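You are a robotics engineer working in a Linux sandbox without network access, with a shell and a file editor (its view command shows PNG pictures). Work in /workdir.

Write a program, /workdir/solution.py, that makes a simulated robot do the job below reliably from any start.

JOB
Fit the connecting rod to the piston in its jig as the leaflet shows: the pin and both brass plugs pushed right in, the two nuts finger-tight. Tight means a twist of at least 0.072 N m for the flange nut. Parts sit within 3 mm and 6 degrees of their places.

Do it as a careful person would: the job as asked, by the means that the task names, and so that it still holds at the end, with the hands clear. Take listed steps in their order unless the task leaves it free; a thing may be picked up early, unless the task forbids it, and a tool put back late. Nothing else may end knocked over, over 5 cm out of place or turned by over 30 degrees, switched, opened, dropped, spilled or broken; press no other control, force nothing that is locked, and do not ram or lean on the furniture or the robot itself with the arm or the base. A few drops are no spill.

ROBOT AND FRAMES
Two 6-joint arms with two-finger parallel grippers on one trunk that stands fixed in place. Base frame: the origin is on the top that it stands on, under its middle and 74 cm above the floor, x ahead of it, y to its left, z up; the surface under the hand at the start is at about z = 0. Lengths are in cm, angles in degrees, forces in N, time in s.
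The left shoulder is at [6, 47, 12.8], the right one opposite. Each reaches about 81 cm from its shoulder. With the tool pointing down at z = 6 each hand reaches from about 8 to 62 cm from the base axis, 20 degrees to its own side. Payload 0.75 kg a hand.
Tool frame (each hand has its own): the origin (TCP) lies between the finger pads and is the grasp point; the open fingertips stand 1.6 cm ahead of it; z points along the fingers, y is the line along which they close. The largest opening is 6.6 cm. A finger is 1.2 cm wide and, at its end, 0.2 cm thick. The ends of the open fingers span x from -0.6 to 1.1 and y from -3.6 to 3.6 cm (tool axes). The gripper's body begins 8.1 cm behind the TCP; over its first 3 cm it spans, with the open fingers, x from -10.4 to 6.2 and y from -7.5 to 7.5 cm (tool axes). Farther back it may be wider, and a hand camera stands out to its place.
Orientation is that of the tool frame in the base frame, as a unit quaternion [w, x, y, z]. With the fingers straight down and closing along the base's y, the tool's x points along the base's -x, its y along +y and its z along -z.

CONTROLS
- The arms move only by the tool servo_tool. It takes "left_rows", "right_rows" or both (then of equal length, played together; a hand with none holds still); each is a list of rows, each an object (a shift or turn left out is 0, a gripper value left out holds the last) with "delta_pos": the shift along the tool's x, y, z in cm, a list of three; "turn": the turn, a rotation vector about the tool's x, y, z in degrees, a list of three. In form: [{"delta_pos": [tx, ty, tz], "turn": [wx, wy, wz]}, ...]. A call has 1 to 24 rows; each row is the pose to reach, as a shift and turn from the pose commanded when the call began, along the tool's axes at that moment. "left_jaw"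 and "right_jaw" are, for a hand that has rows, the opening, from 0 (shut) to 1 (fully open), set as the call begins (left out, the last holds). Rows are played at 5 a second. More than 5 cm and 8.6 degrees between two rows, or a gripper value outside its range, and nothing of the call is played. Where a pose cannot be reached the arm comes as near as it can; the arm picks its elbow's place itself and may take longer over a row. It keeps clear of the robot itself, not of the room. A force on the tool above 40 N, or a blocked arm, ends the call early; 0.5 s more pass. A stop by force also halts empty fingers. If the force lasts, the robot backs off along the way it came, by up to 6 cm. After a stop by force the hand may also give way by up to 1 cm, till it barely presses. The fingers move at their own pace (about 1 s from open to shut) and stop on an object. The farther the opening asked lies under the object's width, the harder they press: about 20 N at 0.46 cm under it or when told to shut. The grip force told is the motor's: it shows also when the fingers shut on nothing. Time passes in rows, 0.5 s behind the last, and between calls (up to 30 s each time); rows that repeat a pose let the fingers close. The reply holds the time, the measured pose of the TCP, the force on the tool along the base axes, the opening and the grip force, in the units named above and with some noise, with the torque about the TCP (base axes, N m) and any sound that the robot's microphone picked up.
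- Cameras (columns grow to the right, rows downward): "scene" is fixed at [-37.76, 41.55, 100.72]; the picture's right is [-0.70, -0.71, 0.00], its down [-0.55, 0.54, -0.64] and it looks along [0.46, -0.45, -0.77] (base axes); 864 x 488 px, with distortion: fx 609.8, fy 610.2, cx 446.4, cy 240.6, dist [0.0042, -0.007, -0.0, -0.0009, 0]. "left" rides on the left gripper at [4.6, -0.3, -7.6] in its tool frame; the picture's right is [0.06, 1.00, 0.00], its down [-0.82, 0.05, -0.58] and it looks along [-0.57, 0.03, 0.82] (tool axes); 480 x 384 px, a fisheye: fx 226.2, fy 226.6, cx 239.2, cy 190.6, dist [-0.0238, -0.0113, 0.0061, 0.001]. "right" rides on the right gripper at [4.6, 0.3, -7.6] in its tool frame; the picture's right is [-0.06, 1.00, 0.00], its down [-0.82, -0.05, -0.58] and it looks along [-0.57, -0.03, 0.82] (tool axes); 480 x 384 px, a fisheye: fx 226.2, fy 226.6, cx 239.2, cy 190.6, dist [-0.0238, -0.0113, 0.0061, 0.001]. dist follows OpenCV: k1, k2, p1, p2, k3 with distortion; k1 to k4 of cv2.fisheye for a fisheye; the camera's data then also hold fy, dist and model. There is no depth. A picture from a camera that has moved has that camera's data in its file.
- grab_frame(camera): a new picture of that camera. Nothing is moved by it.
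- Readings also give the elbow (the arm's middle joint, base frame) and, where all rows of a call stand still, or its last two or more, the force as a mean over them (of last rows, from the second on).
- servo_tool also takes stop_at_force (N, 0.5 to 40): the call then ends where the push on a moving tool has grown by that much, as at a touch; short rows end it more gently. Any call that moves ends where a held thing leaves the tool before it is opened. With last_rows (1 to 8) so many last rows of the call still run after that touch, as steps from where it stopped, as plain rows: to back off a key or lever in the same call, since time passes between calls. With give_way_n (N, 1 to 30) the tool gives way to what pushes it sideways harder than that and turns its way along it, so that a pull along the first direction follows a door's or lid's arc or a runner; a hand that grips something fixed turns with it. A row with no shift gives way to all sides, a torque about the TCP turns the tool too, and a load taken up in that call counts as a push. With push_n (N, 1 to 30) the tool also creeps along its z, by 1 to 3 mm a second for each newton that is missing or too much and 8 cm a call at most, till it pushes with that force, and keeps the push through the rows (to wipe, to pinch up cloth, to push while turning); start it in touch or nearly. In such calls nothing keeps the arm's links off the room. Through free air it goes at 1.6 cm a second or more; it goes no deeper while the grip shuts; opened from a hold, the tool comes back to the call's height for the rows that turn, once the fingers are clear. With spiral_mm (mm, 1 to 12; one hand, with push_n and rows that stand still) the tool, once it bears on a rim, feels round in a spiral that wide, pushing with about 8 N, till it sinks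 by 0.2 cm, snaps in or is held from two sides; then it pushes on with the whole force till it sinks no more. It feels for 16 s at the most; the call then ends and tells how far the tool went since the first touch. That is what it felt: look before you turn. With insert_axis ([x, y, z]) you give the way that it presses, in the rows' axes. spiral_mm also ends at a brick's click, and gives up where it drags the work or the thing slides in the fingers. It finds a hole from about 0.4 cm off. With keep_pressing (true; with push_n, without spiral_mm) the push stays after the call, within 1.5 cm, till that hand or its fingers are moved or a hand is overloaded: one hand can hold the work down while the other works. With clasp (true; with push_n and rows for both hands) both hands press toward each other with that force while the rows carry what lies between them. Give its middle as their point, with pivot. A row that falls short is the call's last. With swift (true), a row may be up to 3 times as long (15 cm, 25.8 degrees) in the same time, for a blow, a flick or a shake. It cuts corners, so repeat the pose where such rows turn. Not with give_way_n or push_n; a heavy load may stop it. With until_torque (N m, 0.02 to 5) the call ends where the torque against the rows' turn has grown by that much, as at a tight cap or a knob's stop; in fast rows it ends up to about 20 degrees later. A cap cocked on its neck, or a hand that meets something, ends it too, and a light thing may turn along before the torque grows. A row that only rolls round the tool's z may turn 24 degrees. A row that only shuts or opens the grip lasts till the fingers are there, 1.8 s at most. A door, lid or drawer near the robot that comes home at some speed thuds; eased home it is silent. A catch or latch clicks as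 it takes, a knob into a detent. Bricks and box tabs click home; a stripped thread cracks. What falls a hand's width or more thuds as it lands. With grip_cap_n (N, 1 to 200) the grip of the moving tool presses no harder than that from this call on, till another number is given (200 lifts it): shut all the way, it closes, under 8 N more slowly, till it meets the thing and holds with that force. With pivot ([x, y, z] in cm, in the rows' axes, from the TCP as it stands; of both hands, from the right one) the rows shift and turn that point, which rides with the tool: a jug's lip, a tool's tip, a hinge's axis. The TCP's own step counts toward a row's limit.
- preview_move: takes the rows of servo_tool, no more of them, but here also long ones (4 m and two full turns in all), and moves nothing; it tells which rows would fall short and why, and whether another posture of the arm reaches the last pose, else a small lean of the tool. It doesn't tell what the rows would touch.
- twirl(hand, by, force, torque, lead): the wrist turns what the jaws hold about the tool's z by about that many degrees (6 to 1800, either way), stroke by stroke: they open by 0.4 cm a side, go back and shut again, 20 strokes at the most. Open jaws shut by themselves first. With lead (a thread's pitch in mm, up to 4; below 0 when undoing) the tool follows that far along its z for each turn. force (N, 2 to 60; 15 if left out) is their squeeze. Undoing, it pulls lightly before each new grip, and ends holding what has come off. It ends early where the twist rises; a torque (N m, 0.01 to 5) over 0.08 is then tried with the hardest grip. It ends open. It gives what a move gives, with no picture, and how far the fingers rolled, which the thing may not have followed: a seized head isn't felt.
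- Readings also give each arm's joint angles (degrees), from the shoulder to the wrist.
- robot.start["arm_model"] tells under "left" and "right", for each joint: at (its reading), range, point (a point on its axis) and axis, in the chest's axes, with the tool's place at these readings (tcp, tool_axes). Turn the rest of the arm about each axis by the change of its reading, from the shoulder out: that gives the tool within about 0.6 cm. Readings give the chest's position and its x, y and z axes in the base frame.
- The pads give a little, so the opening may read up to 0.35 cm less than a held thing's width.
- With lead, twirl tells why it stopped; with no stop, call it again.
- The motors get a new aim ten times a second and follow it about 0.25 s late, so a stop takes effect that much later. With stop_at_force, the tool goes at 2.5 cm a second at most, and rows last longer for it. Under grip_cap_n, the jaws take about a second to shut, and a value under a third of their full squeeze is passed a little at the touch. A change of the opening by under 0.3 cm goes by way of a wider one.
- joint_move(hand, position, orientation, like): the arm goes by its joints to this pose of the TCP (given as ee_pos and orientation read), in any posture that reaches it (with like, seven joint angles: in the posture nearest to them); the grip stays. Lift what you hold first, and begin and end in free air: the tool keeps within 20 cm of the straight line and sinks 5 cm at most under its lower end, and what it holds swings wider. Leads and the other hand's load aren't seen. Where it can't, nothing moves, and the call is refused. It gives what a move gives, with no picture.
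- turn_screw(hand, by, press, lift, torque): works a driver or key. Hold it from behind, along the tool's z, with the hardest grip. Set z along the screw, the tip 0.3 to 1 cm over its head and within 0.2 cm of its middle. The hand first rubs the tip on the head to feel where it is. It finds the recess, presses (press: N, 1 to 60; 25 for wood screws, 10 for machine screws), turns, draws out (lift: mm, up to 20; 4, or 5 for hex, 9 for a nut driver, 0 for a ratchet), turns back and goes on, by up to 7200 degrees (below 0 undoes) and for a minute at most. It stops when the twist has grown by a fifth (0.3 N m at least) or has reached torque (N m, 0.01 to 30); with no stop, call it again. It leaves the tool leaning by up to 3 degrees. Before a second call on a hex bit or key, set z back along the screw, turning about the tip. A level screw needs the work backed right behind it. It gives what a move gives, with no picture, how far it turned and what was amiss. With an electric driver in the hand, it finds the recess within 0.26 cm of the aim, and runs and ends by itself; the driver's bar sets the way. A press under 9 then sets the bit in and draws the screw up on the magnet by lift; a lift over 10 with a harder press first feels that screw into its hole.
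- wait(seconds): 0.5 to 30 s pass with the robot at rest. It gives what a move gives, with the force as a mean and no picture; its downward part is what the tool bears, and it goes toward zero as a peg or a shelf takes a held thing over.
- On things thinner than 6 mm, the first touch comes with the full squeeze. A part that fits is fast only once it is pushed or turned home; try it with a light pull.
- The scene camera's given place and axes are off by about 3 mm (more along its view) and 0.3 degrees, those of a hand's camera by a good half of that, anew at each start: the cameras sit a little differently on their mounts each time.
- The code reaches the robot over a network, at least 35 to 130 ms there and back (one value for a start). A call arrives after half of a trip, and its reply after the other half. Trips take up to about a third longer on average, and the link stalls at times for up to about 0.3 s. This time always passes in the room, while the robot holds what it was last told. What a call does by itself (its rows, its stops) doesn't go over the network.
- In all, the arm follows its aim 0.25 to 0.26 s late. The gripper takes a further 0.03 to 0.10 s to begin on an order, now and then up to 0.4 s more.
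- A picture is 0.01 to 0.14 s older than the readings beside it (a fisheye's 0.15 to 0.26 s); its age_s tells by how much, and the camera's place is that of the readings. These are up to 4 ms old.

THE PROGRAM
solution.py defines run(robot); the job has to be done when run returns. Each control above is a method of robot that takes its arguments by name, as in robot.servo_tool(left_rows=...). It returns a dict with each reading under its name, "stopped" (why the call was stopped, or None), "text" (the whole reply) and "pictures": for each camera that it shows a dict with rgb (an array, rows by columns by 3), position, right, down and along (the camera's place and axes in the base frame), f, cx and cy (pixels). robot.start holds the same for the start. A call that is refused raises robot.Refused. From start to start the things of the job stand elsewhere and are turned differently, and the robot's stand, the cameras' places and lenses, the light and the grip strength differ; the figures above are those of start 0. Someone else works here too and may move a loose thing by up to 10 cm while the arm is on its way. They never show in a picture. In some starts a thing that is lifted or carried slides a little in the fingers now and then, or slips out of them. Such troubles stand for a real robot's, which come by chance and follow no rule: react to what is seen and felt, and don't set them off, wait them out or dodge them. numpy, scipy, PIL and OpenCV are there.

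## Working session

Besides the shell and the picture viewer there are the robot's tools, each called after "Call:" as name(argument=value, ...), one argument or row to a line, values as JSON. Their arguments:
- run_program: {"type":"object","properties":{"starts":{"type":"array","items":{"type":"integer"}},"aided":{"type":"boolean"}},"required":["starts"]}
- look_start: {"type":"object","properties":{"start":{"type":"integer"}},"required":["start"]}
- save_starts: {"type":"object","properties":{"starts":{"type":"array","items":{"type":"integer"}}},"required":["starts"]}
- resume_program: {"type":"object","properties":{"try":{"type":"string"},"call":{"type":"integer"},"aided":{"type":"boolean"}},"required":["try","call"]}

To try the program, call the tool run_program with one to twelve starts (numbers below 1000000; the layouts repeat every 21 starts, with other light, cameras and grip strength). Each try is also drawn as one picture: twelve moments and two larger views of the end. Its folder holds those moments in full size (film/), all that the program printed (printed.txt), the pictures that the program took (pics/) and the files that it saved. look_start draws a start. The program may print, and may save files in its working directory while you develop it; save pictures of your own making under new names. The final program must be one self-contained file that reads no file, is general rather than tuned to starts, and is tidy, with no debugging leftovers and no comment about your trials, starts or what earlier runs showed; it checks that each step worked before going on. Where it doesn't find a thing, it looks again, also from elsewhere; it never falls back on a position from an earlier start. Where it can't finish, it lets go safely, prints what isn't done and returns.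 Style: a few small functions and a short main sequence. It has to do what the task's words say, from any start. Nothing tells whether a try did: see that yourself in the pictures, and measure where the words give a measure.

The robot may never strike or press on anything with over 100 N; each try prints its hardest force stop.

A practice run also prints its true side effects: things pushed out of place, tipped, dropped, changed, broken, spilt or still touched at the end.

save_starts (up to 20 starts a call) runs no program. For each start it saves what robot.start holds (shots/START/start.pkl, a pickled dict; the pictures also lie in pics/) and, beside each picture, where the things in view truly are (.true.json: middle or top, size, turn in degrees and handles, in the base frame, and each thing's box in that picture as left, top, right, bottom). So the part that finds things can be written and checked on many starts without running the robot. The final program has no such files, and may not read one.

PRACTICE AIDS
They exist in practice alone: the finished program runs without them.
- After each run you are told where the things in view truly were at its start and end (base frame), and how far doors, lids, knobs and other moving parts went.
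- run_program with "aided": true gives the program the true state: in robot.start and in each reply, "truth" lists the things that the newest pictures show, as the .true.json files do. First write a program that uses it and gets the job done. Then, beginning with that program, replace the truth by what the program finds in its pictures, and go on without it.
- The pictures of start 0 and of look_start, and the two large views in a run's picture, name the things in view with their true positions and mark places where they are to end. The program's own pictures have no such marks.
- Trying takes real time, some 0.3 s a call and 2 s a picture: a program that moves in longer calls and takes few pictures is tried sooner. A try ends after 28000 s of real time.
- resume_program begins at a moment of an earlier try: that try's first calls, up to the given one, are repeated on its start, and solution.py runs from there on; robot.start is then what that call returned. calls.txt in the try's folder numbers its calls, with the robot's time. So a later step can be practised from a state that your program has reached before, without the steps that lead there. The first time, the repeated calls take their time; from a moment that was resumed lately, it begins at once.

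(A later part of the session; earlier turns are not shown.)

View /workdir/tmp/a.png

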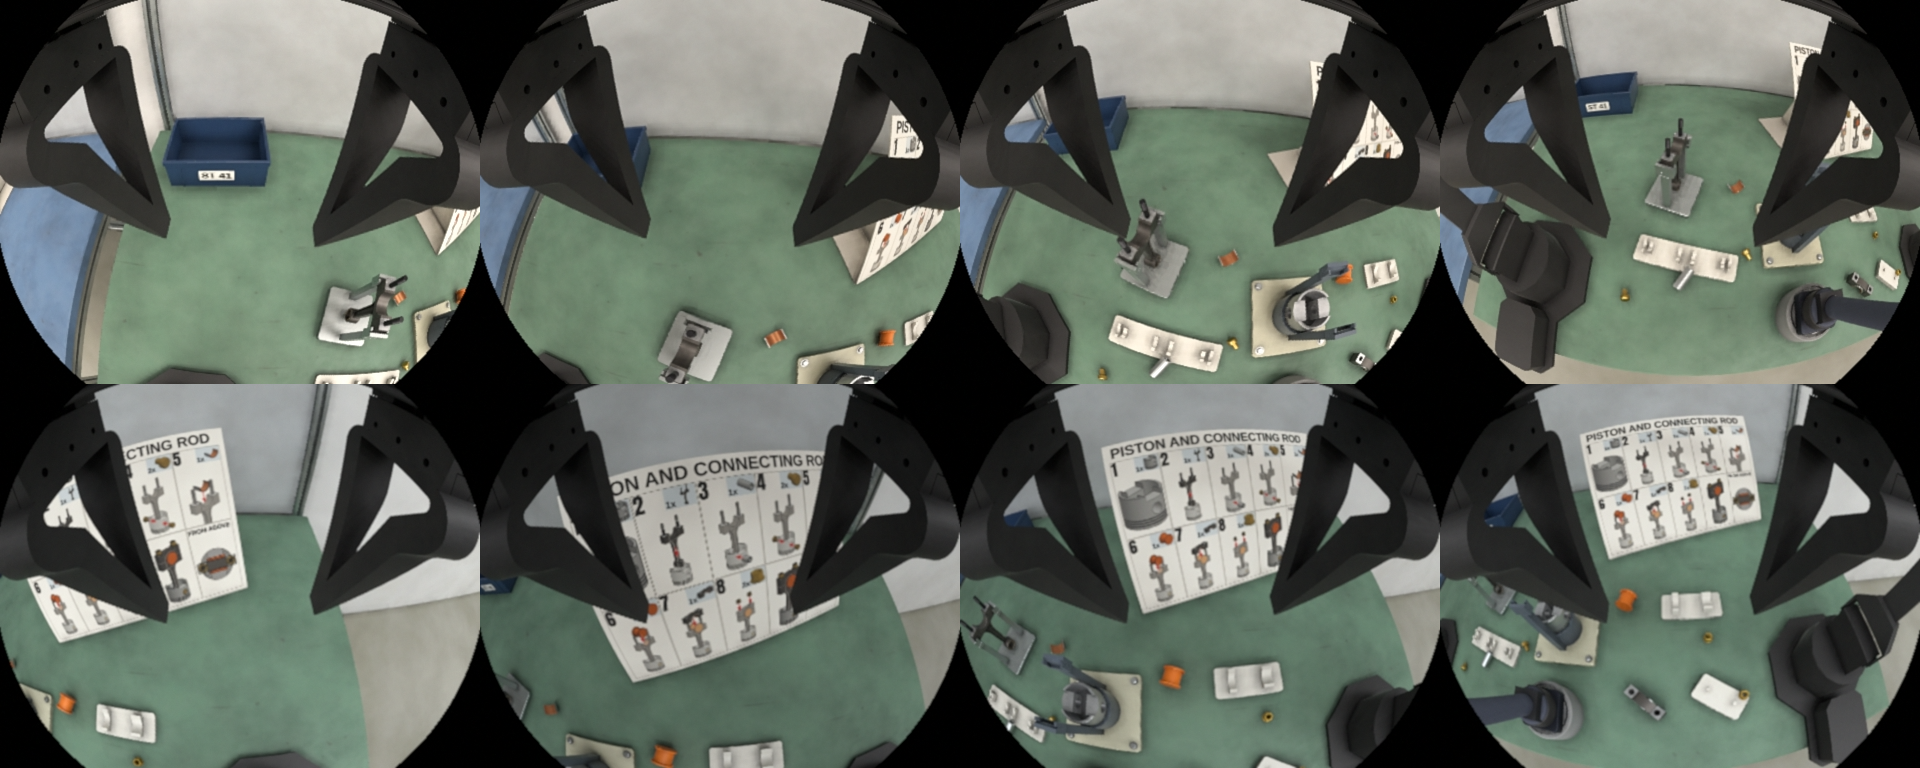

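View /workdir/tmp/b.png

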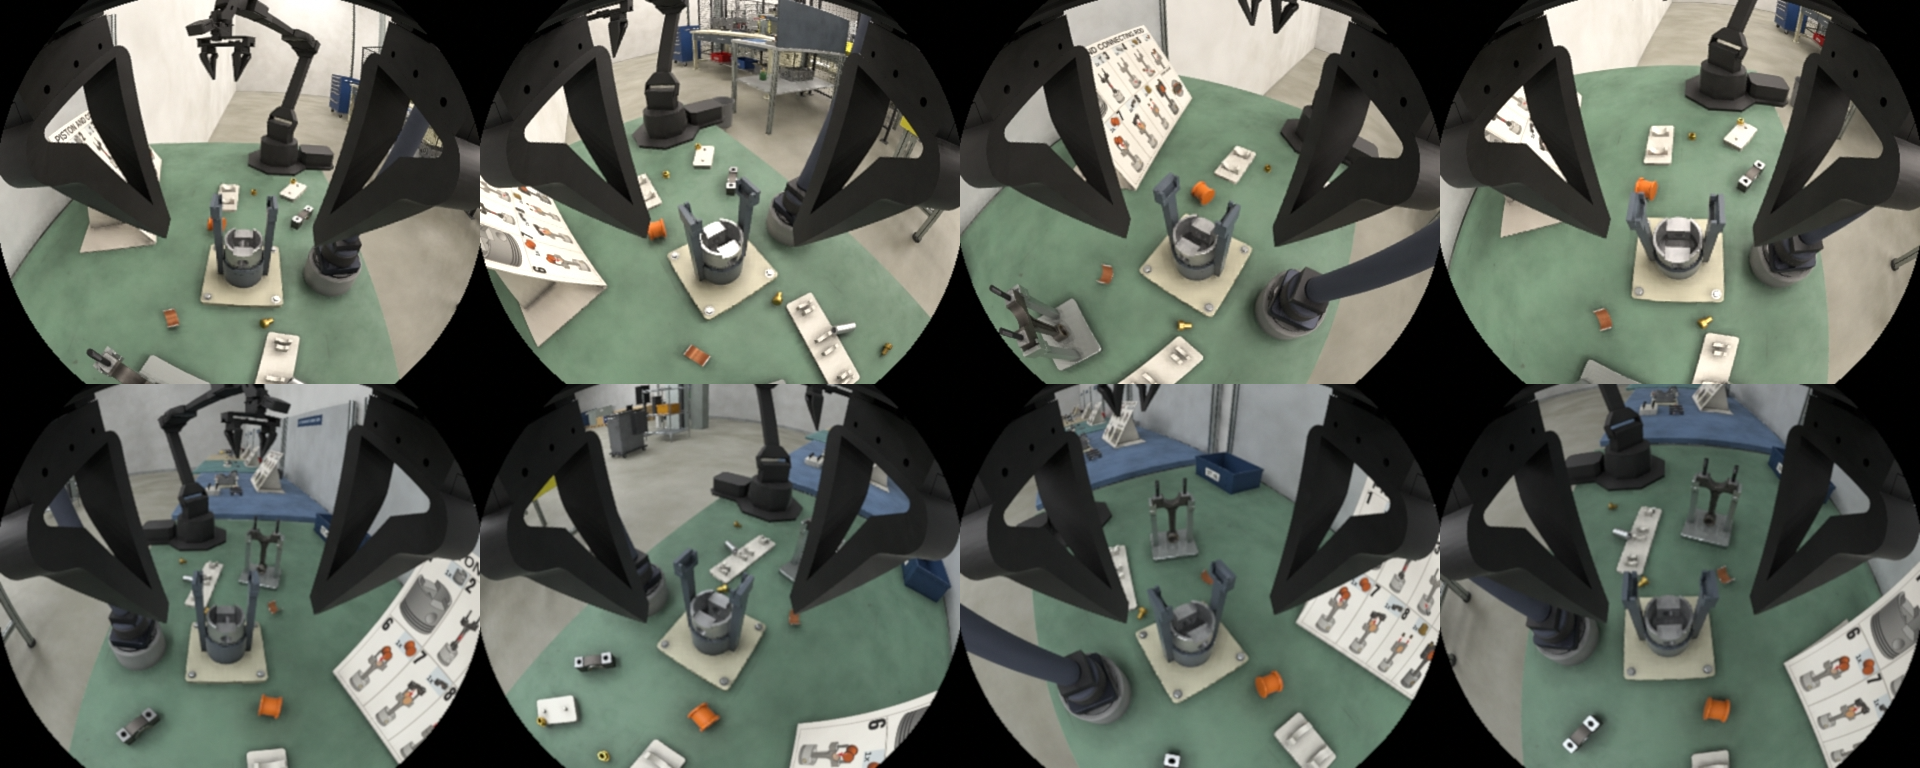

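```bash
cd /workdir && python -c "
import pickle
out,truth=pickle.load(open('runs/013_start7/out.pkl','rb'))
n,r,p,tag=out[0]
for k,v in r.items():
    if k not in('pictures','truth'): print(k,repr(v)[:900])
for k,v in p.items():
    if k!='rgb': print(k,v)
d=pickle.load(open('shots/7/start.pkl','rb'))
print(d.keys()); print(d['arm_model']['left'])
"; cat runs/013_start7/calls.txt | head -20; python -c "import cv2,scipy,numpy;print(cv2.__version__,scipy.__version__,numpy.__version__)"; python --version
```

```text
stopped None
text "time_s: 7.5\nleft_ee_pos: [27.91, 41.89, 29.95]\nleft_orientation: [-0.001, 0.0, 1.0, -0.005]\nleft_force: [1.5, -0.2, 0.8]\nleft_mean force: [1.36, -0.33, 1.5]\nleft_torque: [0.03, 0.03, 0.02]\nleft_gripper_width: 6.6\nleft_grip_force: 0.1\nleft_joint angles: [12.6, -23.7, 0.0, 99.7, 0.6, 104.0, 12.7]\nleft_elbow: [-0.53, 48.63, 42.73]\nright_ee_pos: [27.98, -42.12, 30.08]\nright_orientation: [-0.001, 0.003, 1.0, 0.004]\nright_force: [1.1, 0.4, 1.4]\nright_mean force: [1.96, 1.01, 1.54]\nright_torque: [-0.01, 0.03, -0.04]\nright_gripper_width: 6.59\nright_grip_force: 0.0\nright_joint angles: [12.1, -23.6, 0.0, 99.4, 0.6, 104.2, 12.5]\nright_elbow: [-0.33, -48.25, 42.67]\nleft joints allow a turn about the tool's z of: [180.0, -160.0]\nchest position: [-0.0, 0.01, 12.81]\nchest axes: [[1.0, 0.0, 0.0], [0.0, 1.0, 0.0], [0.0, 0.0, 1.0]]"
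time_s 7.5
left_ee_pos [27.91, 41.89, 29.95]
left_orientation [-0.001, 0.0, 1.0, -0.005]
left_force [1.5, -0.2, 0.8]
left_mean force [1.36, -0.33, 1.5]
left_torque [0.03, 0.03, 0.02]
left_gripper_width 6.6
left_grip_force 0.1
left_joint angles [12.6, -23.7, 0.0, 99.7, 0.6, 104.0, 12.7]
left_elbow [-0.53, 48.63, 42.73]
right_ee_pos [27.98, -42.12, 30.08]
right_orientation [-0.001, 0.003, 1.0, 0.004]
right_force [1.1, 0.4, 1.4]
right_mean force [1.96, 1.01, 1.54]
right_torque [-0.01, 0.03, -0.04]
right_gripper_width 6.59
right_grip_force 0.0
right_joint angles [12.1, -23.6, 0.0, 99.4, 0.6, 104.2, 12.5]
right_elbow [-0.33, -48.25, 42.67]
left joints allow a turn about the tool's z of [180.0, -160.0]
chest position [-0.0, 0.01, 12.81]
chest axes [[1.0, 0.0, 0.0], [0.0, 1.0, 0.0], [0.0, 0.0, 1.0]]
position [23.26 41.7  37.69]
right [-0.0602  0.9981 -0.0096]
down [0.8189 0.0549 0.5714]
along [ 0.5709  0.0265 -0.8207]
f 226.2
cx 239.2
cy 190.6
fy 226.6
dist [-0.0238 -0.0113  0.0061  0.001 ]
model fisheye
age_s 0.231
dict_keys(['stopped', 'text', 'time_s', 'left_ee_pos', 'left_orientation', 'left_force', 'left_torque', 'left_gripper_width', 'left_grip_force', 'left_joint angles', 'left_elbow', 'right_ee_pos', 'right_orientation', 'right_force', 'right_torque', 'right_gripper_width', 'right_grip_force', 'right_joint angles', 'right_elbow', 'chest position', 'chest axes', 'pictures', 'arm_model'])
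{'at': [51.54, 16.47, 0.0, 60.38, -0.06, 104.29, 51.32], 'range': [[-175.0, 175.0], [-104.0, 70.0], [0.0, 0.0], [2.0, 178.0], [-175.0, 175.0], [-105.0, 126.0], [-175.0, 175.0]], 'point': [[6.0, 47.0, -4.8], [6.0, 47.0, 0.0], [6.0, 47.0, 0.0], [14.84, 35.87, 27.08], [26.96, 20.62, 31.63], [33.01, 12.99, 33.91], [32.89, 13.16, 23.43]], 'axis': [[0.0, 0.0, -1.0], [0.783, 0.622, 0.0], [0.0, 0.0, 0.0], [0.783, 0.622, 0.0], [-0.6057, 0.7625, -0.2274], [0.7829, 0.6222, 0.0011], [0.0116, -0.0164, 0.9998]], 'slides': [False, False, False, False, False, False, False], 'tcp': [32.79, 13.32, 13.94], 'tool_axes': [[-0.9999, 0.0028, 0.0109], [0.003, 0.9999, 0.0163], [-0.0108, 0.0164, -0.9998]]}
1 1.0 s servo_tool
2 3.4 s servo_tool
3 4.3 s servo_tool
4 6.5 s servo_tool
5 7.5 s servo_tool
6 7.6 s grab_frame
7 9.7 s servo_tool
8 9.8 s grab_frame
9 11.3 s servo_tool
10 11.4 s grab_frame
11 13.2 s servo_tool
12 13.2 s grab_frame
13 15.4 s servo_tool
14 16.4 s servo_tool
15 16.4 s grab_frame
16 18.6 s servo_tool
17 18.7 s grab_frame
18 20.3 s servo_tool
19 20.3 s grab_frame
20 22.1 s servo_tool
4.12.0 1.16.1 2.3.5
Python 3.13.15
```

```bash
cd /workdir && python -c "
import pickle,numpy as np
t=pickle.load(open('truth.pkl','rb'))
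import matplotlib
" 2>&1 | tail -1; python - <<'E'
import pickle,numpy as np,cv2
t=pickle.load(open('/workdir/truth.pkl','rb'))
ims=[]
col={'connecting rod':(0,0,0),'gudgeon pin':(255,0,0),'pin plug':(0,180,220),'rod shell':(60,60,200),'setting mandrel':(0,120,255),'rod cap':(120,0,120),'flange nut':(0,150,0)}
for L in range(20):
    im=np.full((270,480,3),255,np.uint8); f=lambda x,y:(int(240-y*4),int(220-x*4))
    for y in(47,-47): cv2.circle(im,f(6,y),40,(150,150,150),1)
    cv2.circle(im,f(0,0),18,(150,150,150),-1)
    seen=set()
    for th in t[L]:
        c=th['centre']; s=list(th['size'])
        if th['name']=='piston': s=[13.2,13.2]
        if th['name']=='connecting rod': 
            a=np.radians(th['yaw']); R=np.array([[np.cos(a),-np.sin(a)],[np.sin(a),np.cos(a)]])
            cv2.polylines(im,[np.array([f(*(c[:2]+R@[4.5*i,4.8*j])) for i,j in[(1,1),(1,-1),(-1,-1),(-1,1)]])],True,(100,100,100),1)
        a=np.radians(th['yaw']); R=np.array([[np.cos(a),-np.sin(a)],[np.sin(a),np.cos(a)]])
        P=np.array([f(*(c[:2]+R@[s[0]/2*i,s[1]/2*j])) for i,j in[(1,1),(1,-1),(-1,-1),(-1,1)]])
        if th['name'] in col: cv2.fillPoly(im,[P],col[th['name']])
        else: cv2.polylines(im,[P],True,(100,100,100),1)
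    cv2.putText(im,str(L),(5,20),0,.7,(0,0,255),2); cv2.rectangle(im,(0,0),(479,269),(0,0,0),1); ims.append(im)
cv2.imwrite('/workdir/tmp/layouts.png',np.vstack([np.hstack(ims[i:i+4]) for i in range(0,20,4)]))
E
```

```text
ModuleNotFoundError: No module named 'matplotlib'
```

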